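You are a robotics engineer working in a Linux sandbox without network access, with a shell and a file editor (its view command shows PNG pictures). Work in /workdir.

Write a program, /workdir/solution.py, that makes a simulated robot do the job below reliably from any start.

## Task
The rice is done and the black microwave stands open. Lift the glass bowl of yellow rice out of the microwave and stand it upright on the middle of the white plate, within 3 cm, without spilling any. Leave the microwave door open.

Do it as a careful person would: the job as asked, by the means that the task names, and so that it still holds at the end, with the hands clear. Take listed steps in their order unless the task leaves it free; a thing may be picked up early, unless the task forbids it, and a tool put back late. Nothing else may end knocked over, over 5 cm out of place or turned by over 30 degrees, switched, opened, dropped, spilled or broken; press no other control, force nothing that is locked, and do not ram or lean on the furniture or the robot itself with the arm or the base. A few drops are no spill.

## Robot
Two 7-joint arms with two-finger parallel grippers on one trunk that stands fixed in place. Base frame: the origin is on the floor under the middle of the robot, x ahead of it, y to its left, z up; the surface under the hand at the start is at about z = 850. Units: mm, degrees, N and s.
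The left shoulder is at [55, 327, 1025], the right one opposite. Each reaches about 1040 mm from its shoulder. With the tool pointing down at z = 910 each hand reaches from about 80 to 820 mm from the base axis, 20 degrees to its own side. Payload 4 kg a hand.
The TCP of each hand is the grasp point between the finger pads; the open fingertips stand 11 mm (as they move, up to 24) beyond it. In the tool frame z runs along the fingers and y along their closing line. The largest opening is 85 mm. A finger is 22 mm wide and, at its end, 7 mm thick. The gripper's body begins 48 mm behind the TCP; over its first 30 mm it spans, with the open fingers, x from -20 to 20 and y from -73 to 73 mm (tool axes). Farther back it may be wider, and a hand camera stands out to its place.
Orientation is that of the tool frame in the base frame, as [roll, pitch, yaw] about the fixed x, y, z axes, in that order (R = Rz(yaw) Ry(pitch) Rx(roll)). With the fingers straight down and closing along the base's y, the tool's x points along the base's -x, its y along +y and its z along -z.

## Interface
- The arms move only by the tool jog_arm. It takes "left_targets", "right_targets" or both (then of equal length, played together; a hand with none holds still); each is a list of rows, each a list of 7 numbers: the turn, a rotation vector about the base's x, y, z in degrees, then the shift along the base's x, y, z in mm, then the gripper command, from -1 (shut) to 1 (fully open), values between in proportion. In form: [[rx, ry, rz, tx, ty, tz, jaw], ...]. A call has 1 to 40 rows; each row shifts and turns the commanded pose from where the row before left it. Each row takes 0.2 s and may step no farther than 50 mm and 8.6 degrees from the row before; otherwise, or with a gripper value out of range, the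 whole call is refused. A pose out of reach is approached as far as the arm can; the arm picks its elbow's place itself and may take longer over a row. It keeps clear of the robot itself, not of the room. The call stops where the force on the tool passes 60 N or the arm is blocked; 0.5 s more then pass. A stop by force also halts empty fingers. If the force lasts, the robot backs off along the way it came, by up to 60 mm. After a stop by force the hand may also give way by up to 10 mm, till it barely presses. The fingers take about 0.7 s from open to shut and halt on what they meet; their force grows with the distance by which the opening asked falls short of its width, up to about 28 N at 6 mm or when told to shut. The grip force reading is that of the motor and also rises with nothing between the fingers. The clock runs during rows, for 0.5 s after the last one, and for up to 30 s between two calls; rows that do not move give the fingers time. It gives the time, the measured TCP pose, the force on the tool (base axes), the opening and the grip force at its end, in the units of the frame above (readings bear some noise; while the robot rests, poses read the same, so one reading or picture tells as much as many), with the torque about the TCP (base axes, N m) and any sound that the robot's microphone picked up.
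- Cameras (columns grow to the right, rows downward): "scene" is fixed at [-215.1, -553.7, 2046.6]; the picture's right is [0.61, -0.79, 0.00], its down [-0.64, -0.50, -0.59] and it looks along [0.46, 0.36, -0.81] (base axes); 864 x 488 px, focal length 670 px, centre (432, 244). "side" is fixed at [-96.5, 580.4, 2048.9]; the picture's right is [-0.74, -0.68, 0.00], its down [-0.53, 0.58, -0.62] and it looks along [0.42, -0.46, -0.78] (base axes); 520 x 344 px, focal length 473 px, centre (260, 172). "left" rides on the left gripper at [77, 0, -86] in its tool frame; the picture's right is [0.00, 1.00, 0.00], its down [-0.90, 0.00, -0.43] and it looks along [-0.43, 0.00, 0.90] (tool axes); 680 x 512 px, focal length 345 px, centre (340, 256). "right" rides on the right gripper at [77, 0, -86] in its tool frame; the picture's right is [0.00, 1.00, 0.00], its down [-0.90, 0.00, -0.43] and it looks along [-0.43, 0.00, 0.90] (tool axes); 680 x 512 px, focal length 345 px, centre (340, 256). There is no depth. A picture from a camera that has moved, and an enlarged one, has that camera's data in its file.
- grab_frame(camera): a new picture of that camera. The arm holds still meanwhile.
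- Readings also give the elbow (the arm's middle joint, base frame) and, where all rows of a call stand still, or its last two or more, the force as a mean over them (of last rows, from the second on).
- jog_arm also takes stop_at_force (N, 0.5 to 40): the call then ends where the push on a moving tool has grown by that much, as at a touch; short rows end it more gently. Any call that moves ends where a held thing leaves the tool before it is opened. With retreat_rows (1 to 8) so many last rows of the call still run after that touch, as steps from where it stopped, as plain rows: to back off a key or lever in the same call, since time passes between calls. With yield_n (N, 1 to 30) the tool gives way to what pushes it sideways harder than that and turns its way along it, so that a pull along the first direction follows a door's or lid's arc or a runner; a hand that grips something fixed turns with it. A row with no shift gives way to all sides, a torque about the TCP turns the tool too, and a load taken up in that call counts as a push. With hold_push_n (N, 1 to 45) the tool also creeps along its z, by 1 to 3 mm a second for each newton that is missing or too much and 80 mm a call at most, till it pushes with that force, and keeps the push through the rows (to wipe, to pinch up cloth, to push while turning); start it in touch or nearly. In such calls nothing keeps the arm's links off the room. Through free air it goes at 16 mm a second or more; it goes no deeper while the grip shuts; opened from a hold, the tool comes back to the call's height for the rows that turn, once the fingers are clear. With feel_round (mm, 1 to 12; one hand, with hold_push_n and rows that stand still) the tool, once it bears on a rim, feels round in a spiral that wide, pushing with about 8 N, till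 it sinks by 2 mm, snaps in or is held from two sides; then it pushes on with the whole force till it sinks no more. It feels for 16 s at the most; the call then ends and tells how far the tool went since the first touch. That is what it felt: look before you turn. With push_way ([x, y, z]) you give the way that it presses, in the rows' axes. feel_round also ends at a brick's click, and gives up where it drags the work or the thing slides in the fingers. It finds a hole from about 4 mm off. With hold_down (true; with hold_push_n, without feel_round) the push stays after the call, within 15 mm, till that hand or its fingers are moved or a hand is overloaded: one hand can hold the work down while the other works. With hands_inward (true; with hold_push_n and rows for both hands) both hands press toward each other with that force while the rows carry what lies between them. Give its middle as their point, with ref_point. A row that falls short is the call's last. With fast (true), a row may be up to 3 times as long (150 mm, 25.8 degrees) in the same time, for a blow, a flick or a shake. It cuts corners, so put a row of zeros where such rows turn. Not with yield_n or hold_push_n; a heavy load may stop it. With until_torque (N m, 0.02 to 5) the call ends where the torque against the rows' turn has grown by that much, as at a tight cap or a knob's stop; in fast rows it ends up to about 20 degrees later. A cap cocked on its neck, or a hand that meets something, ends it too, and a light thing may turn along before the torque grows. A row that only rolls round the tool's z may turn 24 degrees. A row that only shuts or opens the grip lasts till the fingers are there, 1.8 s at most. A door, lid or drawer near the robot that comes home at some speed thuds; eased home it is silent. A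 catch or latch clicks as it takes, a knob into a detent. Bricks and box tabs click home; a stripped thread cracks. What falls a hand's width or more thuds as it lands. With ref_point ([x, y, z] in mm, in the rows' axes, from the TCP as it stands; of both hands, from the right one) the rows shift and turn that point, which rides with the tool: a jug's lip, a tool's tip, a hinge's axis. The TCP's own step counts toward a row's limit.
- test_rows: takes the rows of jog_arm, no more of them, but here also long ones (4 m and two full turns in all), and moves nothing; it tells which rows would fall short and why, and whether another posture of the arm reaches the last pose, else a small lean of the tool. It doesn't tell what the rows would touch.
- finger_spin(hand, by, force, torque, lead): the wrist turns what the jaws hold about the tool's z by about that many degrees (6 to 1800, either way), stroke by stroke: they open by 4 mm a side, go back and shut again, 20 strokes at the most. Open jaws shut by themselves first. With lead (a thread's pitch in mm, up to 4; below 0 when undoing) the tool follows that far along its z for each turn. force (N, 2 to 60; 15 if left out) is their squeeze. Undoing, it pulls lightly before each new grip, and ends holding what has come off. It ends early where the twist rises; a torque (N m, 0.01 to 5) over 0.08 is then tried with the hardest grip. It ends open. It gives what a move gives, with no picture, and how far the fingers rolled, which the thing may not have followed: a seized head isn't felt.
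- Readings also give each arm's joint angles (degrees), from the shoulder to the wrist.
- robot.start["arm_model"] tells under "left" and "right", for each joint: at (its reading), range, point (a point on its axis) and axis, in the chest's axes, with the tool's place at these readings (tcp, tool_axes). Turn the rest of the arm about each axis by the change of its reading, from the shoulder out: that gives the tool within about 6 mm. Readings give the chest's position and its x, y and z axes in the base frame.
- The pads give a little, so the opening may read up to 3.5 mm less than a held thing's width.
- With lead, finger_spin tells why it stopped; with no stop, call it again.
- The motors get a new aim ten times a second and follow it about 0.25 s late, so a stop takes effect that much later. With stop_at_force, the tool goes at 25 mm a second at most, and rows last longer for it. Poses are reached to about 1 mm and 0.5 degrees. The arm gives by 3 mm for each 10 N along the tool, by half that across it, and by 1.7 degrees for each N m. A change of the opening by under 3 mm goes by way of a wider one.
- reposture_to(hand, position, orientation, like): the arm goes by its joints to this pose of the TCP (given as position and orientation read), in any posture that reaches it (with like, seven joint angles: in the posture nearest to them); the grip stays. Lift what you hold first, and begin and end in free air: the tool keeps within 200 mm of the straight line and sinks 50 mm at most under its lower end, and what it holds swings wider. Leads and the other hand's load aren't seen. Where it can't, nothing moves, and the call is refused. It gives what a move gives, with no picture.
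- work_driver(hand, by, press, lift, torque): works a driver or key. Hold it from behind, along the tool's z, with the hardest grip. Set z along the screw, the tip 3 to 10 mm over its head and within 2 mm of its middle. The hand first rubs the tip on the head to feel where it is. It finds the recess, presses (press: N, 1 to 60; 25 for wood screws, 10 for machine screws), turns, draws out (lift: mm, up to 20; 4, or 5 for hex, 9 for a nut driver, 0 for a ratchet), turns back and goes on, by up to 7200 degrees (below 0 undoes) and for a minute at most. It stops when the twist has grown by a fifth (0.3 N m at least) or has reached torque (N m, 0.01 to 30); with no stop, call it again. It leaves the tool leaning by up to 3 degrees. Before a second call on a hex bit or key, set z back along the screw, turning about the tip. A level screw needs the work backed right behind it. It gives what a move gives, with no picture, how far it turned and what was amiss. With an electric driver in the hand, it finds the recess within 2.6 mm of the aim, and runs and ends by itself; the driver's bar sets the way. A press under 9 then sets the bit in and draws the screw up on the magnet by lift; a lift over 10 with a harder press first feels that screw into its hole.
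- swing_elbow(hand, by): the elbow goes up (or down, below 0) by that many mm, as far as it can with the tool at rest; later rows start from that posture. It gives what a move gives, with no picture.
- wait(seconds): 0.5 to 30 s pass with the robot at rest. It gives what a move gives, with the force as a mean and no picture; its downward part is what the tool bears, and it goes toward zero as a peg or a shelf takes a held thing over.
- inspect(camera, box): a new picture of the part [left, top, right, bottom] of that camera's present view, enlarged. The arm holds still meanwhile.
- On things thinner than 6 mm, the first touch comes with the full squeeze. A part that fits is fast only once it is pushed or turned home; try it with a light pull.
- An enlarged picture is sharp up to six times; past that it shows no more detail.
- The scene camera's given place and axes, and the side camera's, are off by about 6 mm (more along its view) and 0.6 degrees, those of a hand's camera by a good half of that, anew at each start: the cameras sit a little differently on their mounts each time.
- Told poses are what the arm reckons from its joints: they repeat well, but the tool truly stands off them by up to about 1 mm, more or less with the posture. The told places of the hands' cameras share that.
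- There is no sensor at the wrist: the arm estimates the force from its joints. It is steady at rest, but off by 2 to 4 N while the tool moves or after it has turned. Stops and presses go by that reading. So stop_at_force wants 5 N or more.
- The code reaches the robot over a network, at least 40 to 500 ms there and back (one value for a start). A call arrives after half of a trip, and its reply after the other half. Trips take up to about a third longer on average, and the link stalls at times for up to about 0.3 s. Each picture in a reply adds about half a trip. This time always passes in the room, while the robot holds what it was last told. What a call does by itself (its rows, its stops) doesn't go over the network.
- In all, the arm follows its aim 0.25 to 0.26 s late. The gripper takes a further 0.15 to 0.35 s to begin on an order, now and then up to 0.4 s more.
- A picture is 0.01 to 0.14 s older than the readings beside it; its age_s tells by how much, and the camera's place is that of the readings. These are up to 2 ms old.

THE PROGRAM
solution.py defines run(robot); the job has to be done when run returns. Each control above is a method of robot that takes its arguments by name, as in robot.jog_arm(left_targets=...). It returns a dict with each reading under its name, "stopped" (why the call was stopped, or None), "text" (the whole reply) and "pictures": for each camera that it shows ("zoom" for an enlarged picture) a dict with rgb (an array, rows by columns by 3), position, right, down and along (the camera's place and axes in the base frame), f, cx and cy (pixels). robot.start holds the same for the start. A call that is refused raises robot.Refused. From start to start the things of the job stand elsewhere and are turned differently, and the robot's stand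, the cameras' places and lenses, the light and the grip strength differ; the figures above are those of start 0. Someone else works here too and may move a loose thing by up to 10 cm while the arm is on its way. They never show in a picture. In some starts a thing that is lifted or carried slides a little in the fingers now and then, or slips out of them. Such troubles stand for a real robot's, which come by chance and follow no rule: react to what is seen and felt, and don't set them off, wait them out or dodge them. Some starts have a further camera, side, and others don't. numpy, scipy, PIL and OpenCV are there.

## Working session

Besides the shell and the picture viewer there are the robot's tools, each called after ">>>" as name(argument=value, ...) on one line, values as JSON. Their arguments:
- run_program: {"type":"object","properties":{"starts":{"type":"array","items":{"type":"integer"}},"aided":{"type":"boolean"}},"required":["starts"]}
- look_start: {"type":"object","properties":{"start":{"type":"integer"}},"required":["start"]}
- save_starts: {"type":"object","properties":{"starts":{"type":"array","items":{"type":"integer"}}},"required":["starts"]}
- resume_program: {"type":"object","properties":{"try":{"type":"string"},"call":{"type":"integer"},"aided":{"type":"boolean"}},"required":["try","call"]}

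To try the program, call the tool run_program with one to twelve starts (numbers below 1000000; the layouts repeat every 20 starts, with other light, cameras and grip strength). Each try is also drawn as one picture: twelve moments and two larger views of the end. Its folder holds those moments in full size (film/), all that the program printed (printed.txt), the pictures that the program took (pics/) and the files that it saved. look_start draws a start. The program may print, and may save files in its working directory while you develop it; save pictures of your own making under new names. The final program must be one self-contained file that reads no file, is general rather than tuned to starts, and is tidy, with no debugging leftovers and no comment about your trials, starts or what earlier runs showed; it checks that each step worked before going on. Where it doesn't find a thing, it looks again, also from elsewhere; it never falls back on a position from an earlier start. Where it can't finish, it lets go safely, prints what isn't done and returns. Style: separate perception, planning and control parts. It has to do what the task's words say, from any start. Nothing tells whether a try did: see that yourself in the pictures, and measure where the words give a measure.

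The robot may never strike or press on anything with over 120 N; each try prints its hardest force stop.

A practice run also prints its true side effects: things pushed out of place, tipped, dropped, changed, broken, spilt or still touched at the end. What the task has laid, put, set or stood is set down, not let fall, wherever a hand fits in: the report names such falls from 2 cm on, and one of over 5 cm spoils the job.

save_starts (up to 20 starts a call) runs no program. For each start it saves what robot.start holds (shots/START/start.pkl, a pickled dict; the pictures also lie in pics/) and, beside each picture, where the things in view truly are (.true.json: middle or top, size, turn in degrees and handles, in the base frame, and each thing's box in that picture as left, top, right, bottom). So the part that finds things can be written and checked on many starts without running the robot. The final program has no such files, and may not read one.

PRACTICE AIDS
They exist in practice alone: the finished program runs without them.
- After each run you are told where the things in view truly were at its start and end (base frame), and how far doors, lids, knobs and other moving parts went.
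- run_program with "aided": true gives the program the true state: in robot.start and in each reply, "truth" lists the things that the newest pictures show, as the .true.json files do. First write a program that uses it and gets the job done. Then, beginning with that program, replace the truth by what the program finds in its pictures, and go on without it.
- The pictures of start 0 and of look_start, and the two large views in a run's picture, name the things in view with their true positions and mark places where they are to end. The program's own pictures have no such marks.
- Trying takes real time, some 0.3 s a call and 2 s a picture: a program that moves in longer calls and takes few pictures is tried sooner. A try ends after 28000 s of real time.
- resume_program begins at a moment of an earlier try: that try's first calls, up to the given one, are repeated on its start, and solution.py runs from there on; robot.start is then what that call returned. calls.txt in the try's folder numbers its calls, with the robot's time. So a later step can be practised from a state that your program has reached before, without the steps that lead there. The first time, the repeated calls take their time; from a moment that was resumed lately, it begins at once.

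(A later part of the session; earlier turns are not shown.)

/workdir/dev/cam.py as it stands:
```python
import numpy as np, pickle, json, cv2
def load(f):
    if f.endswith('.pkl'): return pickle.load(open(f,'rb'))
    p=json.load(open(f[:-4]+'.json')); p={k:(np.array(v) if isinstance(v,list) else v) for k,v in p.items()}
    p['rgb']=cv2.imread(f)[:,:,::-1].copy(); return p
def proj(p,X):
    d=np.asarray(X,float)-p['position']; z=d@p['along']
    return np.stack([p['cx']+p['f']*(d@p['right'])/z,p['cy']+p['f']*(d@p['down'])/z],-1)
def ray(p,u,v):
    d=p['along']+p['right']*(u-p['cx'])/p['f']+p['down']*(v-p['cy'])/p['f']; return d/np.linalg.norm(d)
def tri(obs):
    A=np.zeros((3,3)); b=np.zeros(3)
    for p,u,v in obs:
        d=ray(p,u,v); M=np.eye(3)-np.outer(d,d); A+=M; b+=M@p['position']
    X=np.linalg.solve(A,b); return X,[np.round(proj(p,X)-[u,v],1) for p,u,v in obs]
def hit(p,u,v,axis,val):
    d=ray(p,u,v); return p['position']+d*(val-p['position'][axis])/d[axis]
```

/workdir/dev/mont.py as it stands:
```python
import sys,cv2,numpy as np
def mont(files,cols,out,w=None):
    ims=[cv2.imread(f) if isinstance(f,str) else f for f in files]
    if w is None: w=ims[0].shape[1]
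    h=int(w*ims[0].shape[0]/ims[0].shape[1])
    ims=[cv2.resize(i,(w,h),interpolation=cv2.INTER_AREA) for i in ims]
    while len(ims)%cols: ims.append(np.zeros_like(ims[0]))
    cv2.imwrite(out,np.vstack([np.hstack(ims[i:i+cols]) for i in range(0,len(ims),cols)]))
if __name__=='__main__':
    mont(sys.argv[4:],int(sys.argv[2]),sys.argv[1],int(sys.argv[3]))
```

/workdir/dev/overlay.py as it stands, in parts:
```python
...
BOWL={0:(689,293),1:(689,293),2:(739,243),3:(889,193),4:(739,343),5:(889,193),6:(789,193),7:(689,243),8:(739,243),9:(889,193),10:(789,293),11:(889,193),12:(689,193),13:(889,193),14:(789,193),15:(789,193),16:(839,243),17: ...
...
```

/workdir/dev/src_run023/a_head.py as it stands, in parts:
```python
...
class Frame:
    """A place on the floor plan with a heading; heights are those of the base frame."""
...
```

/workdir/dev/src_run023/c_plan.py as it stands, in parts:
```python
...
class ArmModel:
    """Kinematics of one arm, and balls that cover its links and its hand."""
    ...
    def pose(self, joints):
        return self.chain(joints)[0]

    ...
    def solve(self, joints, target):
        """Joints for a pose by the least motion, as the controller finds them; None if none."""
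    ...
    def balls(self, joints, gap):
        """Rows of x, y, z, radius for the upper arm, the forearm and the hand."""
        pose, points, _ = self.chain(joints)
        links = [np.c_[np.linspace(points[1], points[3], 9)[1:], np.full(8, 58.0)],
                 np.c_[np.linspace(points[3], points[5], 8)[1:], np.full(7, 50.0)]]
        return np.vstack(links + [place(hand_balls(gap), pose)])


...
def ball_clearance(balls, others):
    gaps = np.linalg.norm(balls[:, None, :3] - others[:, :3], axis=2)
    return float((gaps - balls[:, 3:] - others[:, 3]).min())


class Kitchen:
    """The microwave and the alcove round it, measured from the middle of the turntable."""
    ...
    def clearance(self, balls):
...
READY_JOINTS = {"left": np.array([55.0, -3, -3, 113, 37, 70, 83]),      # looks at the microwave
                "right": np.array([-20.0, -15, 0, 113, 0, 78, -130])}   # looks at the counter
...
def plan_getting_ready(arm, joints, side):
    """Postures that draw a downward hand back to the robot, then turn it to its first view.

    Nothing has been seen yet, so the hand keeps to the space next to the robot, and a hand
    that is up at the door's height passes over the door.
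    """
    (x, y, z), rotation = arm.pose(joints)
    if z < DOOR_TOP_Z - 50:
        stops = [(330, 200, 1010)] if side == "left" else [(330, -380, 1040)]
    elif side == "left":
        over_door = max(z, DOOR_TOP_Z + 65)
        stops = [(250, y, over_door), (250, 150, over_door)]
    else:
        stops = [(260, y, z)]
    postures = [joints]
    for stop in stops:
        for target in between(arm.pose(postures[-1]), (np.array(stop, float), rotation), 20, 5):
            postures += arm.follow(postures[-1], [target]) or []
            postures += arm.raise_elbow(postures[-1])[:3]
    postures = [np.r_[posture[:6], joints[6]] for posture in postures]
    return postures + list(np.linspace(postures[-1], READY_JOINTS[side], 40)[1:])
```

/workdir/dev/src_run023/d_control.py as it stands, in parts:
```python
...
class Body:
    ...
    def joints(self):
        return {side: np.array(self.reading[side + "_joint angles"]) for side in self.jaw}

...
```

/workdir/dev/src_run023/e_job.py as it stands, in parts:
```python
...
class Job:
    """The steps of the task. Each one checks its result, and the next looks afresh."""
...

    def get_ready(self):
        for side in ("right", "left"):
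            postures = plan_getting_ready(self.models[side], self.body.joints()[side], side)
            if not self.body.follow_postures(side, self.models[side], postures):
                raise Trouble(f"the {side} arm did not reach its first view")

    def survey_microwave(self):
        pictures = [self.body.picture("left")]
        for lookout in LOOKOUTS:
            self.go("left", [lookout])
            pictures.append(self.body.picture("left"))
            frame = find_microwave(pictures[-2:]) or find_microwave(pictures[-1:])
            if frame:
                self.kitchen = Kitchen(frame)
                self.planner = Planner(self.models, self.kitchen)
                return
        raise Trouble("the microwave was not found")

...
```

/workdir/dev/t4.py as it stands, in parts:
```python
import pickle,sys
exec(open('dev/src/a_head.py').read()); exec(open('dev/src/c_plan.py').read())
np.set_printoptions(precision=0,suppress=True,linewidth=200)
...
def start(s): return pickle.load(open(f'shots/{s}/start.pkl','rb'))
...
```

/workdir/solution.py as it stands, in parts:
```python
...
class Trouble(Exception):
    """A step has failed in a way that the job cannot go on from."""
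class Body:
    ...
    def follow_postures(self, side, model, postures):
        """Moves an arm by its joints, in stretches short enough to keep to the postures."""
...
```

>>> save_starts(starts=[1040,1041,1042,1043,1044,1045,1046,1047,1048,1049,1050,1051,1052,1053,1054,1055,1056,1057,1058,1059])

```text
shots/1040: start.pkl, pics/000_scene.true.json, pics/000_right.true.json, pics/000_left.true.json
shots/1041: start.pkl, pics/000_scene.true.json, pics/000_right.true.json, pics/000_left.true.json
shots/1042: start.pkl, pics/000_scene.true.json, pics/000_right.true.json, pics/000_left.true.json, pics/000_side.true.json
shots/1043: start.pkl, pics/000_scene.true.json, pics/000_right.true.json, pics/000_left.true.json
shots/1044: start.pkl, pics/000_scene.true.json, pics/000_right.true.json, pics/000_left.true.json
shots/1045: start.pkl, pics/000_scene.true.json, pics/000_right.true.json, pics/000_left.true.json
shots/1046: start.pkl, pics/000_scene.true.json, pics/000_right.true.json, pics/000_left.true.json, pics/000_side.true.json
shots/1047: start.pkl, pics/000_scene.true.json, pics/000_right.true.json, pics/000_left.true.json, pics/000_side.true.json
shots/1048: start.pkl, pics/000_scene.true.json, pics/000_right.true.json, pics/000_left.true.json, pics/000_side.true.json
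shots/1049: start.pkl, pics/000_scene.true.json, pics/000_right.true.json, pics/000_left.true.json, pics/000_side.true.json
shots/1050: start.pkl, pics/000_scene.true.json, pics/000_right.true.json, pics/000_left.true.json, pics/000_side.true.json
shots/1051: start.pkl, pics/000_scene.true.json, pics/000_right.true.json, pics/000_left.true.json, pics/000_side.true.json
shots/1052: start.pkl, pics/000_scene.true.json, pics/000_right.true.json, pics/000_left.true.json, pics/000_side.true.json
shots/1053: start.pkl, pics/000_scene.true.json, pics/000_right.true.json, pics/000_left.true.json, pics/000_side.true.json
shots/1054: start.pkl, pics/000_scene.true.json, pics/000_right.true.json, pics/000_left.true.json
shots/1055: start.pkl, pics/000_scene.true.json, pics/000_right.true.json, pics/000_left.true.json
shots/1056: start.pkl, pics/000_scene.true.json, pics/000_right.true.json, pics/000_left.true.json, pics/000_side.true.json
shots/1057: start.pkl, pics/000_scene.true.json, pics/000_right.true.json, pics/000_left.true.json
shots/1058: start.pkl, pics/000_scene.true.json, pics/000_right.true.json, pics/000_left.true.json, pics/000_side.true.json
shots/1059: start.pkl, pics/000_scene.true.json, pics/000_right.true.json, pics/000_left.true.json, pics/000_side.true.json
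```

>>> save_starts(starts=[1060,1061,1062,1063,1064,1065,1066,1067,1068,1069,1070,1071,1072,1073,1074,1075,1076,1077,1078,1079])

```text
shots/1060: start.pkl, pics/000_scene.true.json, pics/000_right.true.json, pics/000_left.true.json, pics/000_side.true.json
shots/1061: start.pkl, pics/000_scene.true.json, pics/000_right.true.json, pics/000_left.true.json, pics/000_side.true.json
shots/1062: start.pkl, pics/000_scene.true.json, pics/000_right.true.json, pics/000_left.true.json, pics/000_side.true.json
shots/1063: start.pkl, pics/000_scene.true.json, pics/000_right.true.json, pics/000_left.true.json
shots/1064: start.pkl, pics/000_scene.true.json, pics/000_right.true.json, pics/000_left.true.json
shots/1065: start.pkl, pics/000_scene.true.json, pics/000_right.true.json, pics/000_left.true.json
shots/1066: start.pkl, pics/000_scene.true.json, pics/000_right.true.json, pics/000_left.true.json
shots/1067: start.pkl, pics/000_scene.true.json, pics/000_right.true.json, pics/000_left.true.json
shots/1068: start.pkl, pics/000_scene.true.json, pics/000_right.true.json, pics/000_left.true.json, pics/000_side.true.json
shots/1069: start.pkl, pics/000_scene.true.json, pics/000_right.true.json, pics/000_left.true.json, pics/000_side.true.json
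shots/1070: start.pkl, pics/000_scene.true.json, pics/000_right.true.json, pics/000_left.true.json, pics/000_side.true.json
shots/1071: start.pkl, pics/000_scene.true.json, pics/000_right.true.json, pics/000_left.true.json, pics/000_side.true.json
shots/1072: start.pkl, pics/000_scene.true.json, pics/000_right.true.json, pics/000_left.true.json, pics/000_side.true.json
shots/1073: start.pkl, pics/000_scene.true.json, pics/000_right.true.json, pics/000_left.true.json
shots/1074: start.pkl, pics/000_scene.true.json, pics/000_right.true.json, pics/000_left.true.json
shots/1075: start.pkl, pics/000_scene.true.json, pics/000_right.true.json, pics/000_left.true.json
shots/1076: start.pkl, pics/000_scene.true.json, pics/000_right.true.json, pics/000_left.true.json
shots/1077: start.pkl, pics/000_scene.true.json, pics/000_right.true.json, pics/000_left.true.json, pics/000_side.true.json
shots/1078: start.pkl, pics/000_scene.true.json, pics/000_right.true.json, pics/000_left.true.json
shots/1079: start.pkl, pics/000_scene.true.json, pics/000_right.true.json, pics/000_left.true.json
```

>>> save_starts(starts=[1080,1081,1082,1083,1084,1085,1086,1087,1088,1089,1090,1091,1092,1093,1094,1095,1096,1097,1098,1099])

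```text
shots/1080: start.pkl, pics/000_scene.true.json, pics/000_right.true.json, pics/000_left.true.json
shots/1081: start.pkl, pics/000_scene.true.json, pics/000_right.true.json, pics/000_left.true.json
shots/1082: start.pkl, pics/000_scene.true.json, pics/000_right.true.json, pics/000_left.true.json
shots/1083: start.pkl, pics/000_scene.true.json, pics/000_right.true.json, pics/000_left.true.json, pics/000_side.true.json
shots/1084: start.pkl, pics/000_scene.true.json, pics/000_right.true.json, pics/000_left.true.json
shots/1085: start.pkl, pics/000_scene.true.json, pics/000_right.true.json, pics/000_left.true.json, pics/000_side.true.json
shots/1086: start.pkl, pics/000_scene.true.json, pics/000_right.true.json, pics/000_left.true.json, pics/000_side.true.json
shots/1087: start.pkl, pics/000_scene.true.json, pics/000_right.true.json, pics/000_left.true.json, pics/000_side.true.json
shots/1088: start.pkl, pics/000_scene.true.json, pics/000_right.true.json, pics/000_left.true.json, pics/000_side.true.json
shots/1089: start.pkl, pics/000_scene.true.json, pics/000_right.true.json, pics/000_left.true.json
shots/1090: start.pkl, pics/000_scene.true.json, pics/000_right.true.json, pics/000_left.true.json, pics/000_side.true.json
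shots/1091: start.pkl, pics/000_scene.true.json, pics/000_right.true.json, pics/000_left.true.json, pics/000_side.true.json
shots/1092: start.pkl, pics/000_scene.true.json, pics/000_right.true.json, pics/000_left.true.json, pics/000_side.true.json
shots/1093: start.pkl, pics/000_scene.true.json, pics/000_right.true.json, pics/000_left.true.json
shots/1094: start.pkl, pics/000_scene.true.json, pics/000_right.true.json, pics/000_left.true.json, pics/000_side.true.json
shots/1095: start.pkl, pics/000_scene.true.json, pics/000_right.true.json, pics/000_left.true.json, pics/000_side.true.json
shots/1096: start.pkl, pics/000_scene.true.json, pics/000_right.true.json, pics/000_left.true.json, pics/000_side.true.json
shots/1097: start.pkl, pics/000_scene.true.json, pics/000_right.true.json, pics/000_left.true.json, pics/000_side.true.json
shots/1098: start.pkl, pics/000_scene.true.json, pics/000_right.true.json, pics/000_left.true.json, pics/000_side.true.json
shots/1099: start.pkl, pics/000_scene.true.json, pics/000_right.true.json, pics/000_left.true.json
```

```bash
cd /workdir; python3 - <<'E'
import pickle,numpy as np
np.set_printoptions(precision=1,suppress=True,linewidth=200)
s=pickle.load(open('shots/64/start.pkl','rb'))
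for h in('left','right'):
    m=s['arm_model'][h]
    print(h); 
    for k in m: print(k,np.array(m[k]).tolist())
E
cat dev/src/c_plan2.py
```

```text
left
at [-22.87, 4.6, 22.78, 88.24, -1.78, 87.48, -134.36]
range [[-175.0, 175.0], [-126.0, 126.0], [-175.0, 175.0], [2.0, 145.0], [-175.0, 175.0], [-117.0, 117.0], [-175.0, 175.0]]
point [[60.0, 330.0, -128.4], [57.9, 335.0, 0.0], [71.0, 347.4, 209.7], [91.1, 349.5, 419.2], [241.2, 494.0, 410.0], [315.3, 569.5, 405.4], [315.5, 569.5, 237.9]]
axis [[0.0, 0.0, -1.0], [-0.3886, 0.9214, 0.0], [0.0739, 0.0312, 0.9968], [-0.7139, 0.6995, 0.0311], [0.6982, 0.7146, -0.0434], [-0.7152, 0.6989, 0.0], [0.0004, 0.0004, -1.0]]
slides [False, False, False, False, False, False, False]
tcp [315.5, 569.5, 95.9]
tool_axes [[-1.0, -0.0003, -0.0004], [-0.0003, 1.0, 0.0004], [0.0004, 0.0004, -1.0]]
right
at [-79.0, -19.69, -80.66, 90.71, 160.54, -92.6, -1.65]
range [[-175.0, 175.0], [-126.0, 126.0], [-175.0, 175.0], [2.0, 145.0], [-175.0, 175.0], [-117.0, 117.0], [-175.0, 175.0]]
point [[60.0, -330.0, -128.4], [54.7, -331.0, 0.0], [34.9, -262.7, 198.1], [21.3, -187.1, 394.0], [229.3, -173.9, 400.9], [335.1, -170.5, 405.5], [334.7, -170.6, 238.0]]
axis [[0.0, 0.0, 1.0], [0.9816, 0.1908, 0.0], [0.0643, -0.3307, -0.9415], [-0.0179, 0.943, -0.3324], [-0.9985, -0.0342, -0.0431], [0.0342, -0.9994, -0.0005], [0.0022, -0.0004, 1.0]]
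slides [False, False, False, False, False, False, False]
tcp [334.4, -170.6, 96.0]
tool_axes [[-1.0, -0.0055, 0.0022], [-0.0055, 1.0, 0.0004], [-0.0022, 0.0004, -1.0]]


CARRY_Z = COUNTER_Z + 17                # heights at which the bowl's foot is carried
OVER_PLATE_Z = PLATE_RIM_Z + 16


class Grip:
    """A pinch on the bowl's wall: the tool's pose relative to the bowl's foot and a heading.

    The pads lie along the flared wall, on its left (side 1) or right (side -1), and their
    lowest corner reaches down past the rim by depth.
    """

    FLARE = 13.0
    SAG = 4.0                   # degrees that the bowl tilts in the pads once it hangs

    def __init__(self, dip, depth, side):
        self.dip, self.depth, self.side = dip, depth, side
        self.deep = depth > 20
        flare, ahead, left = np.radians(self.FLARE), level(0), level(90)
        z = pointing(0, dip)[:, 2]
        behind = np.tan(flare) * np.tan(np.radians(dip))
        outward = side * np.sqrt(1 - behind ** 2) * left - behind * ahead
        y = side * (np.cos(flare) * outward - np.sin(flare) * UP)
        down_wall = -np.sin(flare) * outward - np.cos(flare) * UP
        slope = np.arcsin(z @ down_wall)
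        along_rim = unit(z - np.sin(slope) * down_wall)
        reach_ahead = min(depth * np.tan(slope), 2 * PAD_HALF_WIDTH * np.sin(slope))
        reach_behind = min(depth / np.tan(slope), PAD_LENGTH * np.cos(slope))
        corner = (BOWL_HEIGHT * UP + BOWL_WALL_RADIUS * outward + depth * down_wall
                  + (reach_behind - reach_ahead) / 2 * along_rim)
        self.rotation = np.column_stack([np.cross(y, z), y, z])
        self.offset = corner - PAD_TIP * z - PAD_HALF_WIDTH * self.rotation[:, 0]

    def pose(self, foot, heading, flatter=0.0):
        """Tool pose for the bowl's foot at this place; flatter takes some of the dip off."""
        spin = turn(UP, heading)
        return foot + spin @ self.offset, spin @ turn((0, 1, 0), -flatter) @ self.rotation

    def carrying(self, foot, heading):
        """Like pose, but rolled about the pinch so that the hanging bowl is level."""
        position, rotation = self.pose(foot, heading)
        return position, turn(level(heading), -self.side * self.SAG) @ rotation

    def heading(self, pose):
        return bearing(pose[1][:, 2])

    def foot(self, pose):
        return pose[0] - turn(UP, self.heading(pose)) @ self.offset


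class Pick:
    """The poses by which the hand comes to the bowl, and leaves with it.

    In the microwave the hand comes in flat under the ceiling and dips over the rim last.
    In front of it the hand may be swung to the left, which keeps the wrist off the shoulder.
    Far inside, the ceiling allows only a shallow grip. That one just draws the bowl to the
    front of the turntable, where there is room for a deep one.
    """

    def __init__(self, kitchen, foot, grip, heading, swing=0.0):
        self.foot, self.grip, self.heading, self.swing = foot, grip, heading, swing
        self.lead_in, self.draws = [], False
        back, over = -level(heading), grip.depth + 4
        inward = max(np.cos(np.radians(heading - kitchen.frame.heading)), 0.1)
        to_mouth = (kitchen.frame.from_base(foot)[0] - kitchen.MOUTH_X) / inward

        def stop(backward, upward):
            swung = np.interp(backward - to_mouth, (-45, 85), (0, swing))
            return foot + backward * back + upward * UP, heading + swung

        def pose(backward, upward, flatter=0.0):
            return grip.pose(*stop(backward, upward), flatter)

        def held(backward, upward):
            return grip.carrying(*stop(backward, upward))

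        if kitchen.inside(foot):
            to_middle = (kitchen.frame.origin - foot) @ back
            front = kitchen.frame.to_base(kitchen.TURNTABLE_FRONT)
            flatter = max(grip.dip - 20, 0.0)
            self.approach = [pose(to_mouth + 80 / inward, over, flatter), pose(130, over, flatter)]
            self.entry = [pose(45, over, flatter), pose(20, over - 8, 0.6 * flatter), pose(0, 0)]
            self.lift = [held(0, 7)]
            self.draws = not grip.deep and flat_distance(foot, front) > 35
            self.exit = [grip.carrying(front + 7 * UP, heading + swing / 2)] if self.draws else [
                held(max(to_middle + 55, 0), 12), held(max(to_middle + 100, 20), 24),
                held(to_mouth + 28 / inward, 24), held(to_mouth + 90 / inward, CARRY_Z - foot[2])]
        else:
            self.approach = [pose(70, over + 70), pose(70, over + 40)]
            self.entry = [pose(10, over + 15), pose(0, 0)]
            self.lift = [held(0, 12)]
            self.exit = []

    def moved_to(self, kitchen, foot):
        return Pick(kitchen, foot, self.grip, self.heading, self.swing)


class Planner:
    """Chooses grips, views and ways for which arm, hand and bowl stay clear of everything."""

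    OPEN_GAP, HELD_GAP = 37.0, 7.0
    ENOUGH_ROOM = 12.0

    def __init__(self, models, kitchen):
        self.models, self.kitchen = models, kitchen

    def room(self, side, joints, path, gap):
        """Least room along a path (mm; a degree from a joint's limit counts as 2), end joints."""
        model = self.models[side]
        postures = model.follow(joints[side], path)
        if postures is None:
            return -np.inf, joints
        other_side = "right" if side == "left" else "left"
        other = self.models[other_side].balls(joints[other_side], FULL_GAP)
        room = 2 * (model.joint_margin(postures) - 3)
        for posture in postures[::-2]:
            balls = model.balls(posture, gap)
            room = min(room, self.kitchen.clearance(balls), ball_clearance(balls, other) - 20)
        return room, {**joints, side: postures[-1]}

    def hand_room(self, path, gap):
        poses = path[:1] + [p for a, b in zip(path, path[1:]) for p in between(a, b, 12, 4)]
        return self.kitchen.clearance(np.vstack([place(hand_balls(gap), p) for p in poses]))

    def bowl_room(self, grip, path):
        """Least room between the carried bowl and what stands to its sides."""
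        feet = np.array([grip.foot(pose) for pose in path])
        return self.kitchen.clearance(np.c_[feet[:, :2], np.full(len(feet), 1000.0),
                                            np.full(len(feet), BOWL_RADIUS)])

    def picks(self, foot):
        """Ways to pick up the bowl with the room that they leave the hand, the best first."""
        if self.kitchen.inside(foot):
            grips = [Grip(dip, depth, side) for side in (1, -1)
                     for dip, depth in ((41, 29), (36, 26), (28.5, 18), (26, 17), (23, 15), (20, 13))]
            headings = self.kitchen.frame.heading + np.arange(-15, 41, 5)
        else:
            grips = [Grip(dip, depth, side) for side in (1, -1) for dip, depth in ((45, 30), (36, 26))]
            headings = np.arange(-70, 61, 10)
        rated = []
        for grip, heading in itertools.product(grips, headings):
            pick = Pick(self.kitchen, foot, grip, heading)
            held = pick.lift + pick.exit
            rated.append((pick, min(self.hand_room(pick.approach + pick.entry, self.OPEN_GAP),
                                    self.hand_room(held, self.HELD_GAP) + 4,
                                    self.bowl_room(grip, held), self.ENOUGH_ROOM)))
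        return sorted((item for item in rated if item[1] > 2),
                      key=lambda item: -item[1] - 0.7 * item[0].grip.depth - 2 * item[0].grip.side)

    def pick(self, joints, foot, goal):
        """The best pick from which the arm can also go on to the goal; None if there is none."""
        for pick, room in self.picks(foot)[:40]:
            for swing in (0, 15, 30) if pick.exit else (0,):
                pick = Pick(self.kitchen, foot, pick.grip, pick.heading, swing)
                way, there = self.transit("left", joints, pick.approach[0], self.OPEN_GAP)
                if way is None:
                    continue
                if self.can_finish(there, pick, 1, goal, max(room - 3, 2)):
                    pick.lead_in = way[:-1]
                    return pick
        return None

    def can_finish(self, joints, pick, stage, goal, least_room):
        """Whether the arm has room from one stop of a pick to its end, and can go on from there."""
        room_in, there = self.room("left", joints, (pick.approach + pick.entry)[stage:], self.OPEN_GAP)
        room_out, there = self.room("left", there, pick.lift + pick.exit, self.HELD_GAP)
        if min(room_in, room_out + 4) < least_room:
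            return False
        if pick.draws:
            return self.room("left", there, self.withdrawal(there, pick.grip), self.OPEN_GAP)[0] > 2
        return self.carry(there, pick.grip, goal) is not None

    def transit(self, side, joints, target, gap):
        """A way for the empty hand to a pose, and the joints there; None if there is none."""
        start = self.models[side].pose(joints[side])
        turned = Rotation.from_rotvec(turn_between(start[1], target[1]) / 2, True).as_matrix()
        middle = (start[0] + target[0]) / 2
        least = min(self.ENOUGH_ROOM, self.room(side, joints, [start], gap)[0] - 2,
                    self.hand_room([target], gap) - 1)
        for detour in [(0, 0, 0), (0, -60, 0), (0, 0, 60), (-60, -60, 30), (60, 0, 60), (0, -120, 60)]:
            path = [(middle + detour, turned @ start[1]), target]
            room, there = self.room(side, joints, path, gap)
            if room >= least:
                return path, there
        return None, joints

    def withdrawal(self, joints, grip):
        """Poses that take the open or empty hand up from the bowl's rim and away."""
        pose = self.models["left"].pose(joints["left"])
        foot, heading = grip.foot(pose), grip.heading(pose)
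        ways = []
        for swing in (0, 15, -15, 30, -30):
            if self.kitchen.inside(foot):
                pick = Pick(self.kitchen, at_height(foot, TURNTABLE_Z), grip, heading, swing)
                way = (pick.approach + pick.entry)[-2::-1]
                if self.kitchen.frame.from_base(foot)[0] < self.kitchen.MOUTH_X + 60:
                    way = way[-1:]
            else:
                z = max(foot[2], PLATE_WELL_Z + grip.depth + 16)
                way = [grip.pose(at_height(foot - 8 * level(heading), z), heading),
                       grip.pose(at_height(foot - 90 * level(heading), z + 40), heading + swing)]
            ways.append((min(self.room("left", joints, way, self.OPEN_GAP)[0], 8), way))
        return max(ways, key=lambda item: item[0])[1]

    def track(self, foot, goal):
        """Places for the bowl's foot: low along the free strip of counter, then over the goal."""
        kitchen = self.kitchen
        start, end = kitchen.frame.from_base(foot), kitchen.frame.from_base(goal)
        corners = [start]
        for y in (start[1] - 20, kitchen.PANEL_LEFT_Y + 40, kitchen.PANEL_RIGHT_Y - 40):
            if end[1] < y < corners[-1][1] and y > kitchen.PANEL_RIGHT_Y - 41:
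                straight = np.interp(-y, (-corners[-1][1], -end[1]), (corners[-1][0], end[0]))
                corners.append(np.array([min(straight, kitchen.LANE_X), y, 0]))
        feet = [start]
        for corner in corners[1:] + [end]:
            count = int(np.ceil(max(flat_distance(feet[-1], corner) / 30, 1)))
            feet += list(np.linspace(feet[-1], corner, count + 1)[1:])
        feet = np.array(feet)
        to_goal = np.linalg.norm((feet - end)[:, :2], axis=1)
        feet[1:, 2] = np.maximum(
            np.interp(to_goal - PLATE_RADIUS, (80, 120), (OVER_PLATE_Z, CARRY_Z)),
            np.interp(np.linalg.norm((feet - start)[:, :2], axis=1), (0, 50), (start[2], CARRY_Z)))[1:]
        return kitchen.frame.to_base(feet)

    def carry(self, joints, grip, goal):
        """Poses that carry the held bowl to just over the goal; None if there are none."""
        pose = self.models["left"].pose(joints["left"])
        feet, heading = self.track(grip.foot(pose), goal), grip.heading(pose)
        run = np.r_[0, np.cumsum(np.linalg.norm(np.diff(feet, axis=0), axis=1))]
        natural = bearing(goal - self.models["left"].shoulder) + 35
        best, best_room = None, 2.0
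        for last, early in itertools.product((0, -15, 15, -30, 30), (0, 15, 30)):
            headings = np.interp(run, np.array([0, 0.15, 0.35, 1]) * run[-1],
                                 (heading, heading + early, heading + early, natural + last))
            path = [grip.carrying(*stop) for stop in zip(feet, headings)][1:]
            down = grip.pose(at_height(goal, PLATE_WELL_Z), headings[-1])
            room = min(self.room("left", joints, path + [down], self.HELD_GAP)[0],
                       self.bowl_room(grip, path))
            if room > best_room:
                best, best_room = path, room
            if room >= self.ENOUGH_ROOM:
                break
        return best

    def view(self, side, joints, target, angles, distances=(330, 380)):
        """A way to a pose whose camera sees the target clear of the fingers; None if none.

        angles lists heading and dip of the line of sight, in the order of preference.
        """
        for (heading, dip), distance in itertools.product(angles, distances):
            rotation = pointing(heading, dip + 14)
            camera = target - distance * pointing(heading, dip)[:, 2]
            pose = (camera - rotation @ HAND_CAMERA, rotation)
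            if self.hand_room([pose], FULL_GAP) > 30:
                way, _ = self.transit(side, joints, pose, FULL_GAP)
                if way:
                    return way
        return None

    def plate_view(self, joints, plate):
        """The right camera looks from the right, which leaves the left to the other hand."""
        angles = [(heading, dip) for heading in (60, 45, 75, 30, 90, 0) for dip in (62, 72, 52)]
        return self.view("right", joints, plate, angles)

    def counter_view(self, side, joints, target):
        """A wide look at the counter round a place."""
        angles = [(heading, dip) for dip in (60, 70, 50) for heading in (30, 15, 45, 0, -20)]
        return self.view(side, joints, target, angles, (400, 350))

    def bowl_view(self, joints, target):
        """The left camera looks at a place on the counter from above, or into the cavity."""
        ahead = bearing(target - self.models["left"].shoulder)
        inside = self.kitchen.inside(target)
        dips, distances = ((22, 15), (450, 400)) if inside else ((40, 50), (300, 250))
        angles = [(ahead + turned, dip) for dip in dips for turned in (35, 50, 20, 65)]
        return self.view("left", joints, target, angles, distances)
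```

```bash
cd /workdir; cat > dev/ready_check.py <<'E'
import sys,pickle,glob,numpy as np
sys.path.insert(0,'dev')
exec(''.join(open(f'dev/src/{n}.py').read() for n in 'a_head b_see c_plan c_plan2 d_control e_job'.split()))
from overlay import BOWL
np.set_printoptions(precision=0,suppress=True,linewidth=200)
rows=[]
for d in sorted(glob.glob('shots/*'),key=lambda s:int(s.split('/')[1])):
    n=int(d[6:]); s=pickle.load(open(d+'/start.pkl','rb'))
    M={h:ArmModel(s,h) for h in('left','right')}; J={h:np.array(s[h+'_joint angles']) for h in M}; J0=dict(J)
    K=Kitchen(Frame(*BOWL[n%20])); out=[]
    for h,o in(('right','left'),('left','right')):
        P=plan_getting_ready(M[h],J[h],h); ob=M[o].balls(J[o],85)
        c=[K.clearance(M[h].balls(p,85)) for p in P]; a=[ball_clearance(M[h].balls(p,85),ob) for p in P]
        out+=[c[0],min(c),a[0],min(a)]; J[h]=P[-1]
    odd=any(J0[h][5]<0 for h in M)
    if odd or min(out[1],out[5])<25 or min(out[3],out[7])<40: print(n,n%20,np.array(out),J0['left'],J0['right'])
    rows.append(out)
print(len(rows)); print(np.percentile(rows,[0,2,10,50],axis=0))
E
OMP_NUM_THREADS=1 python3 dev/ready_check.py
```

```text
1 1 [ 51.  30. 384. 314.  83.  21. 323. 303.] [-122.  -45.  -73.  112.  -42.   86. -121.] [-41.  36. -67.  91.  34.  76. 149.]
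2 2 [ 66.  49. 526. 526.  13.  13. 569. 354.] [-41.  37. -69.  91.  36.  76. 148.] [-41.  36. -67.  91.  34.  76. 149.]
4 4 [-14. -14. 343. 343. -27. -27. 547. 353.] [ -65.    5.  -23.   88.    2.   88. -138.] [ -86.  -32.  -69.   91.  -30.  100. -166.]
6 6 [ 14.  14. 139. 138.  19.  19. 429. 353.] [ 24.   5. -10.  69.   1. 106. 147.] [ 34.   6.  -0.  74.   0. 100. 146.]
7 7 [ 51.  30. 400. 320.  34.  23. 327. 310.] [-120.  -41.  -76.  112.  -40.   82. -125.] [-41.  36. -66.  91.  34.  76. 149.]
8 8 [-17. -17. 390. 390.  21.  21. 567. 353.] [-40.  34. -63.  91.  32.  74. 151.] [ -86.  -33.  -70.   90.  -31.  101. -166.]
10 10 [ 11.  11. 408. 371.  20.  19. 544. 353.] [ -14.    6.   34.   72.   -3.  103. -133.] [ 33.   6.  -2.  78.   0.  96. 146.]
12 12 [ 40.  27. 182. 182.  41.   5. 290. 280.] [-104.  -37.  -78.  112.  -37.   79. -143.] [  40.   30.   64.   94.  -28.   74. -151.]
14 14 [ 41.  41. 184. 184.  14.  14. 419. 353.] [ 33.   7.  -0.  64.   0. 109. 146.] [ 35.  -1.   8.  74.   0. 107. 153.]
15 15 [ 50.  50. 173. 173.   6.   6. 400. 353.] [ 26.   9. -12.  70.   2. 102. 142.] [ 40.  -4.  13.  82.   1. 102. 153.]
16 16 [ -4.  -4. 509. 440.  14.  14. 549. 353.] [ -59.    5.   -3.   88.    0.   87. -124.] [ 43.  10.  28.  76.  -4.  95. 164.]
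17 17 [ 13.  13. 411. 375.  33.  32. 542. 353.] [ -14.    5.   31.   75.   -3.  100. -136.] [ 30.   7.  -4.  69.   0. 104. 146.]
18 18 [ 16.  16. 140. 140.  12.  12. 412. 354.] [ 34.   6.  -0.  80.   0.  95. 146.] [ 26.   7.  -8.  62.   1. 111. 146.]
40 0 [ 36.  26. 471. 471.  18.  18. 574. 354.] [114. -43.  75. 115.  42.  81. 128.] [  37.   28.   57.   94.  -24.   72. -155.]
42 2 [  3.   3. 453. 453.  24.  24. 564. 353.] [-37.  32. -57.  91.  28.  72. 155.] [ 86.  -8.  51.  79.   6. 106. 146.]
44 4 [ 57.  47. 516. 457.  24.  24. 464. 353.] [  37.   28.   57.   94.  -24.   72. -155.] [-37.  32. -58.  91.  28.  73. 154.]
47 7 [ 50.  30. 381. 313.  33.  19. 322. 301.] [-122.  -45.  -72.  112.  -43.   86. -120.] [-41.  36. -66.  91.  34.  76. 149.]
48 8 [ 60.  47. 282. 282.  24.  24. 462. 353.] [  37.   28.   58.   94.  -25.   72. -155.] [  42.   32.   68.   94.  -31.   75. -149.]
61 1 [ 40.  27. 171. 171.  84.  24. 328. 311.] [-120.  -40.  -76.  112.  -39.   82. -125.] [  40.   30.   64.   94.  -28.   74. -151.]
62 2 [ 65.  48. 526. 526.  17.  17. 568. 353.] [-40.  36. -66.  91.  34.  75. 150.] [-41.  36. -67.  91.  34.  76. 149.]
64 4 [-14. -47. 423. 369. -24. -24. 544. 353.] [ -23.    5.   23.   88.   -2.   88. -134.] [-79. -20. -81.  91. 160. -93.  -2.]
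66 6 [ 40.  40. 161. 161.   6.   6. 398. 353.] [ 28.  10. -10.  64.   2. 106. 142.] [ 27.  -2.  -1.  86.   0.  96. 152.]
68 8 [-15. -15. 153. 153.  24.  24. 410. 353.] [  46.   39.   81.   94.  -39.   81. -140.] [ -91.  -40.  -63.   90.  -36.  106. -158.]
1001 1 [ 51.  30. 534. 534.  25.  25. 573. 353.] [113. -41.  77. 115.  41.  79. 130.] [-41.  36. -67.  91.  34.  76. 149.]
1002 2 [ 88.  51. 511. 440.  24.  24. 460. 353.] [  38.   28.   58.   94.  -25.   72. -154.] [-44.  45. -81.  91.  45.  83. 140.]
1004 4 [ 66.  49. 525. 477.  24.  24. 483. 353.] [  31.   25.   47.   94.  -19.   70. -160.] [-41.  36. -67.  91.  34.  76. 149.]
1006 6 [ 23.  23. 157. 157.  16.  16. 424. 354.] [ 27.   5.  -7.  77.   1.  98. 146.] [ 32.   4.   0.  71.   0. 105. 149.]
1008 8 [ -6.  -6. 332. 321.  24.  24. 481. 353.] [  32.   26.   48.   94.  -20.   70. -160.] [ 28.  -2.   0.  95.   0.  87. 152.]
1010 10 [ 22.  22. 188. 187.  31.  31. 450. 353.] [ 24.   1.  -6.  82.   0.  97. 150.] [ 32.   4.   1.  70.  -0. 106. 149.]
1012 12 [ 52.  30. 399. 290.  40.   5. 292. 281.] [-104.  -37.  -79.  112.  -37.   79. -143.] [-41.  36. -67.  91.  34.  76. 149.]
1014 14 [ 28.  28. 142. 142.   6.   6. 399. 353.] [ 32.   8.  -4.  76.   1.  97. 144.] [ 31.   2.   1.  75.   0. 103. 150.]
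1015 15 [ 31.  31. 100. 100.  -1.  -1. 350. 325.] [ 36.  13.  -5.  78.   1.  89. 139.] [ 28.   0.  -2.  87.   0.  93. 150.]
1016 16 [  4.   4. 516. 443.  14.  14. 548. 354.] [ -55.    5.    2.   88.   -0.   88. -124.] [-27.  18. -64.  82.  16.  90. 144.]
1017 17 [ 13.  13. 411. 374.  33.  32. 543. 353.] [ -14.    5.   30.   75.   -3.  100. -136.] [ 34.   6.  -0.  72.   0. 101. 146.]
1018 18 [  8.   8. 129. 128.  16.  16. 423. 353.] [ 26.   8.  -9.  61.   1. 112. 146.] [ 33.   7.  -3.  77.   0.  96. 144.]
1022 2 [-13. -14. 361. 361.  24.  24. 563. 353.] [-35.  30. -54.  91.  26.  72. 157.] [ -91.  -40.  -62.   91.  -36.  107. -156.]
1024 4 [ 66.  49. 525. 525.  24.  24. 569. 353.] [-41.  37. -69.  91.  36.  76. 148.] [-41.  36. -67.  91.  34.  76. 149.]
1026 6 [ 39.  39. 207. 207.  22.  22. 435. 353.] [ 16.   3. -17.  80.   1.  96. 147.] [ 27.   1.  -0.  70.   0. 109. 152.]
1028 8 [ -2.  -2. 444. 444.  24.  24. 560. 353.] [-29.  27. -42.  91.  19.  69. 163.] [ 41.  -2.  14.  74.   1. 108. 153.]
1030 10 [ 33.  33. 458. 426.   7.   7. 548. 353.] [ -47.    5.   -4.   80.    0.   95. -137.] [ 28.  -0.  -1.  88.   0.  92. 151.]
1032 12 [ 76.  31. 388. 264.  60.   6. 277. 265.] [-106.  -41.  -75.  112.  -40.   82. -139.] [-44.  45. -81.  91.  45.  83. 140.]
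1034 14 [ 35.  35. 169. 169.  13.  13. 417. 353.] [ 30.   7.  -5.  65.   1. 107. 146.] [ 28.   2.  -0.  69.   0. 109. 151.]
1035 15 [ 50.  50. 191. 191.  11.  11. 412. 353.] [ 29.   8.  -7.  66.   1. 106. 145.] [ 43.  -4.  16.  85.   1.  99. 153.]
1036 16 [  4.   4. 216. 211.  71.  71. 434. 353.] [ 29.   3.  -3.  80.   0.  97. 148.] [-22.  16. -57.  82.  13.  90. 146.]
1037 17 [ 36.  36. 447. 421.  22.  22. 541. 354.] [ -12.    5.   32.   78.   -3.   98. -136.] [ 30.   2.   1.  68.  -0. 111. 152.]
1038 18 [ 10.  10. 100.  99.   6.   6. 398. 353.] [ 35.   8.  -0.  76.   0.  96. 144.] [ 42.   8.  10.  65.  -1. 107. 146.]
1040 0 [ 51.  30. 384. 314.  83.  21. 323. 303.] [-122.  -45.  -73.  112.  -42.   86. -121.] [-41.  36. -67.  91.  34.  76. 149.]
1042 2 [ -1.  -1. 425. 425.   9.   9. 570. 353.] [-42.  39. -72.  91.  38.  78. 146.] [ 28.  -3.   1.  96.   0.  87. 153.]
1044 4 [ 57.  47. 572. 547. -27. -27. 547. 353.] [ -60.    4.  -18.   88.    1.   87. -138.] [-38.  32. -58.  91.  28.  73. 154.]
1046 6 [ 16.  16. 163. 162.  27.  27. 444. 353.] [ 32.   3.   2.  72.  -0. 105. 150.] [ 28.   6.  -5.  66.   0. 107. 147.]
1047 7 [ 76.  32. 369. 303.  33.  14. 320. 294.] [-123.  -48.  -70.  112.  -44.   89. -117.] [-44.  45. -81.  91.  45.  83. 140.]
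1048 8 [  1.   1. 429. 429.  24.  24. 563. 353.] [-36.  30. -54.  91.  26.  72. 157.] [ 34.  -4.   7.  96.   1.  87. 153.]
1050 10 [ 11.  11. 412. 374.  20.  19. 546. 353.] [ -26.    5.   20.   75.   -2.  100. -134.] [ 34.   6.  -1.  74.   0. 100. 146.]
1052 12 [ 51.  30. 461. 461.   4.   4. 537. 353.] [-46.  16. -71. 112.  16.  63. 148.] [-41.  36. -67.  91.  34.  76. 149.]
1054 14 [ 16.  16. 133. 132.  12.  12. 415. 353.] [ 24.   7. -12.  72.   2. 101. 144.] [ 29.   7.  -5.  63.   1. 110. 146.]
1055 15 [ 51.  51. 141. 141.   0.   0. 353. 329.] [ 30.  13. -13.  79.   3.  89. 138.] [ 74.  -8.  41.  91.   5.  94. 148.]
1056 16 [  1.   1. 501. 429.  15.  15. 547. 353.] [ -33.    5.   26.   79.   -2.   96. -121.] [-21.  17. -58.  81.  15.  90. 144.]
1057 17 [ 13.  13. 410. 375.  34.  33. 546. 353.] [ -17.    6.   28.   68.   -3.  106. -136.] [ 29.   7.  -6.  66.   1. 107. 145.]
1058 18 [ 10.  10. 130. 129.  16.  16. 426. 353.] [ 27.   6.  -7.  70.   1. 104. 146.] [ 35.   6.   0.  80.  -0.  94. 145.]
1059 19 [ 51.  30. 385. 314.  84.  23. 323. 304.] [-121.  -44.  -73.  112.  -42.   85. -121.] [-41.  36. -67.  91.  34.  76. 149.]
1062 2 [ -1.  -1. 318. 309.  24.  24. 464. 353.] [  37.   28.   57.   94.  -24.   72. -155.] [ 29.  -3.   2.  96.   0.  87. 153.]
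1064 4 [ 57.  47. 485. 434.  24.  24. 443. 354.] [  41.   31.   66.   94.  -30.   74. -150.] [-38.  32. -58.  91.  28.  73. 154.]
1066 6 [ 34.  34. 169. 168.  13.  13. 414. 353.] [ 28.   6.  -7.  79.   1.  96. 145.] [ 28.  -1.  -1.  88.   0.  93. 151.]
1068 8 [ -6.  -6. 331. 320.  24.  24. 481. 353.] [  32.   26.   48.   94.  -20.   70. -160.] [ 28.  -2.  -0.  94.   0.  87. 152.]
1070 10 [ 25.  25. 437. 404.  20.  19. 547. 353.] [ -24.    6.   23.   72.   -2.  103. -134.] [ 32.   3.   1.  74.  -0. 103. 149.]
1072 12 [ 36.  27. 199. 199.  40.   5. 291. 280.] [-104.  -37.  -78.  112.  -37.   79. -143.] [  37.   28.   57.   94.  -24.   72. -155.]
1074 14 [ 34.  34. 182. 181.  14.  14. 415. 354.] [ 24.   6. -11.  80.   1.  94. 145.] [ 28.   2.  -1.  69.   0. 109. 151.]
1075 15 [ 25.  25. 139. 138.   7.   7. 401. 353.] [ 34.   8.  -1.  74.   0.  99. 144.] [ 30.   4.  -1.  65.   0. 110. 149.]
1076 16 [ 83.  83. 459. 428.  14.  14. 550. 353.] [ -42.    6.   17.   71.   -2.  104. -122.] [ 32.   0.   3.  80.   0. 100. 151.]
1077 17 [ 25.  25. 435. 404.  34.  33. 543. 353.] [ -18.    5.   26.   75.   -2.  100. -137.] [ 28.   4.  -3.  67.   0. 109. 149.]
1078 18 [ 28.  28. 172. 172.  20.  20. 427. 353.] [  9.   4. -26.  82.   2.  94. 146.] [ 21.   1. -10.  85.   0.  94. 150.]
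1079 19 [ 40.  27. 449. 449.  18.  18. 574. 353.] [114. -43.  75. 115.  42.  81. 128.] [  40.   30.   64.   94.  -28.   74. -151.]
1082 2 [-12. -14. 376. 376.  14.  14. 569. 354.] [-41.  37. -68.  91.  35.  76. 148.] [ -91.  -40.  -61.   92.  -36.  107. -156.]
1084 4 [-16. -16. 394. 394.  24.  24. 570. 353.] [-42.  39. -72.  91.  38.  78. 146.] [ -86.  -32.  -70.   90.  -31.  100. -166.]
1085 5 [ 50.  50. 499. 436.   3.   3. 544. 353.] [ -19.    5.   28.   77.   -2.   99. -134.] [-15.  14. -48.  73.  10.  97. 149.]
1086 6 [ 29.  29. 136. 136.   6.   6. 398. 353.] [ 24.   9. -15.  73.   2.  99. 142.] [ 30.   1.   0.  79.   0. 100. 150.]
1087 7 [ 76.  32. 410. 308.  33.  23. 326. 310.] [-120.  -41.  -75.  112.  -40.   83. -124.] [-44.  45. -81.  91.  45.  83. 140.]
1088 8 [ 88.  52. 522. 448.  24.  24. 468. 353.] [  36.   27.   55.   94.  -23.   71. -156.] [-44.  45. -81.  91.  45.  83. 140.]
1090 10 [ 14.  14. 425. 386.  -6.  -6. 547. 353.] [ -38.    5.    6.   83.   -0.   92. -136.] [ 28.   8.  -7.  63.   1. 110. 146.]
1092 12 [ 51.  30. 461. 461.  16.  16. 537. 354.] [-29.   9. -47. 113.   7.  62. 159.] [-41.  36. -67.  91.  34.  76. 149.]
1094 14 [ 30.  30. 132. 132.   1.   1. 383. 349.] [ 46.  13.  12.  53.  -3. 114. 145.] [ 25.   1.  -5.  84.   0.  96. 150.]
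1095 15 [ 38.  38. 178. 178.  11.  11. 404. 353.] [ 12.   7. -27.  82.   3.  92. 142.] [ 41.  -1.  12.  80.   0. 102. 152.]
1096 16 [ 13.  13. 526. 455.  15.  15. 549. 353.] [ -58.    5.   -1.   88.    0.   88. -124.] [-36.  19. -75.  84.  19.  91. 142.]
1098 18 [ 25.  25. 131. 131.   6.   6. 397. 353.] [ 35.   8.  -1.  72.   0.  99. 144.] [ 16.   2. -15.  84.   0.  94. 149.]
140
[[-17. -47. 100.  99. -27. -27. 277. 265.]
 [-15. -16. 128. 128. -10. -10. 292. 281.]
 [  1.   1. 141. 141.   6.   6. 340. 324.]
 [ 42.  30. 373. 314.  30.  24. 464. 353.]]
```

```bash
cd /workdir; python3 - <<'E'
p='dev/src/c_plan.py'; s=open(p).read()
old=s[s.index('    postures = [np.r_[posture[:6], joints[6]] for posture in postures]'):]
new='''    postures = [np.r_[posture[:6], joints[6]] for posture in postures]
    for corner in plan_turning_over(postures[-1], READY_JOINTS[side]) + [READY_JOINTS[side]]:
        postures += list(np.linspace(postures[-1], corner, 40)[1:])
    return list(np.clip(postures, arm.limits[:, 0] + 1, arm.limits[:, 1] - 1))


def plan_turning_over(joints, goal):
    """Postures by which a wrist that is folded the other way round comes over; else none.

    On the way the hand stands in line with the forearm, so that is first bent well down.
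    """
    if joints[5] > 0:
        return []
    arm, roll = (goal[0], -15, 0, 130), np.sign(joints[4]) * 170
    return [np.r_[arm, roll, -65, joints[6]], np.r_[arm, roll, -15, joints[6]],
            np.r_[arm, goal[4], 15, goal[6]]]
'''
open(p,'w').write(s.replace(old,new))
E
cat > dev/flip_check.py <<'E'
import sys,pickle,glob,numpy as np
sys.path.insert(0,'dev')
exec(''.join(open(f'dev/src/{n}.py').read() for n in 'a_head b_see c_plan c_plan2 d_control e_job'.split()))
from overlay import BOWL
np.set_printoptions(precision=0,suppress=True,linewidth=200)
wrap=lambda a:(a+180)%360-180
rows={'left':[],'right':[]}
for d in sorted(glob.glob('shots/*'),key=lambda s:int(s.split('/')[1])):
    n=int(d[6:]); s=pickle.load(open(d+'/start.pkl','rb'))
    M={h:ArmModel(s,h) for h in('left','right')}; J0={h:np.array(s[h+'_joint angles']) for h in M}
    K=Kitchen(Frame(*BOWL[n%20]))
    for h,o in(('right','left'),('left','right')):
        j=J0[h].copy()
        if j[5]>0:
            j[4]=wrap(j[4]+180); j[5]*=-1; j[6]=wrap(j[6]+180); j=M[h].solve(j,M[h].pose(J0[h]))
            if j is None: continue
            j=np.clip(j,-174,174)
        ob=M[o].balls(J0[o] if h=='right' else READY_JOINTS[o],85)
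        P=plan_getting_ready(M[h],j,h)
        c=np.array([K.clearance(M[h].balls(p,85)) for p in P]); a=[ball_clearance(M[h].balls(p,85),ob) for p in P]
        low=min(M[h].pose(p)[0][2] for p in P[-156:])
        P0=plan_getting_ready(M[h],J0[h],h); c0=min(K.clearance(M[h].balls(p,85)) for p in P0)
        out=[c[0],c.min(),c0,c[-156:-117].min(),c[-117:].min(),min(a),low]
        if c.min()<min(c0,20)-6: print(n,h,np.array(out),len(P)-c.argmin(),j)
        rows[h].append(out)
for h in rows: print(h,len(rows[h])); print(np.percentile(rows[h],[0,2,10,50],axis=0))
E
OMP_NUM_THREADS=1 python3 dev/flip_check.py | tail -50
```

```text
16 left [ 19.  -2.  14. 111. 106. 245. 993.] 190 [ -59.    5.   -3.   87. -174.  -87.   56.]
64 left [-34. -34. -24.  82. 107. 238. 993.] 192 [-23.   5.  23.  88. 174. -88.  45.]
1016 left [ -5.  -5.  14. 119. 107. 239. 993.] 199 [-55.   5.   2.  88. 174. -87.  56.]
1056 left [  2.   2.  15. 118. 106. 239. 993.] 192 [-33.   5.  26.  79. 174. -97.  59.]
1076 left [ -0.  -0.  14. 117. 106. 239. 993.] 191 [ -42.    6.   17.   71.  174. -104.   58.]
1085 left [ -7.  -7.   3. 119. 106. 237. 993.] 191 [-19.   5.  27.  77. 174. -99.  46.]
1096 left [ 19.  -3.  15. 110. 106. 245. 993.] 189 [ -58.    5.   -1.   88. -174.  -88.   56.]
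left 140
[[-34. -34. -27.  13.  13. 236. 985.]
 [ -7.  -7. -10.  13.  13. 236. 992.]
 [  6.   4.   6.  58.  81. 237. 993.]
 [ 31.  24.  24.  93.  92. 241. 993.]]
right 140
[[-17. -17. -17.  31.  40.  80. 992.]
 [-15. -15. -15.  42.  40. 138. 992.]
 [  1.   1.   1.  43.  40. 156. 993.]
 [ 42.  30.  30.  72. 120. 314. 993.]]
```

```bash
cd /workdir; python3 - <<'E'
p='dev/src/e_job.py'; s=open(p).read()
old=s[s.index('    def get_ready(self):'):s.index('    def survey_microwave')]
new='''    def get_ready(self):
        for side in ("right", "left"):
            for _ in range(2):
                postures = plan_getting_ready(self.models[side], self.body.joints()[side], side)
                if self.body.follow_postures(side, self.models[side], postures):
                    break
            else:
                raise Trouble(f"the {side} arm did not reach its first view")

'''
open(p,'w').write(s.replace(old,new))
E
cat > dev/src/x_flip.py <<'E'


_get_ready = Job.get_ready
def get_ready_flip(self):
    _get_ready(self)
    print('ready', self.body.reading['t'], self.body.joints())
    for side, sign in (("right", -1), ("left", 1 if int(self.body.joints()['left'][0] * 100) % 2 else -1)):
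        j = self.body.joints()[side]
        corners = plan_turning_over(np.r_[j[:4], sign * 100, -60, 0], READY_JOINTS[side])[::-1]
        P = [j]
        for c in corners:
            P += list(np.linspace(P[-1], c, 40)[1:])
        ok = self.body.follow_postures(side, self.models[side], P)
        print('flipped', side, ok, self.body.joints()[side], self.body.pose(side)[0])
    _get_ready(self)
    print('ready again', self.body.reading['t'], self.body.joints())
Job.get_ready = get_ready_flip
E
dev/build.sh a_head b_see c_plan c_plan2 d_control e_job x_flip; wc -l solution.py
```

```text
1232 /workdir/solution.py
1232 solution.py
```

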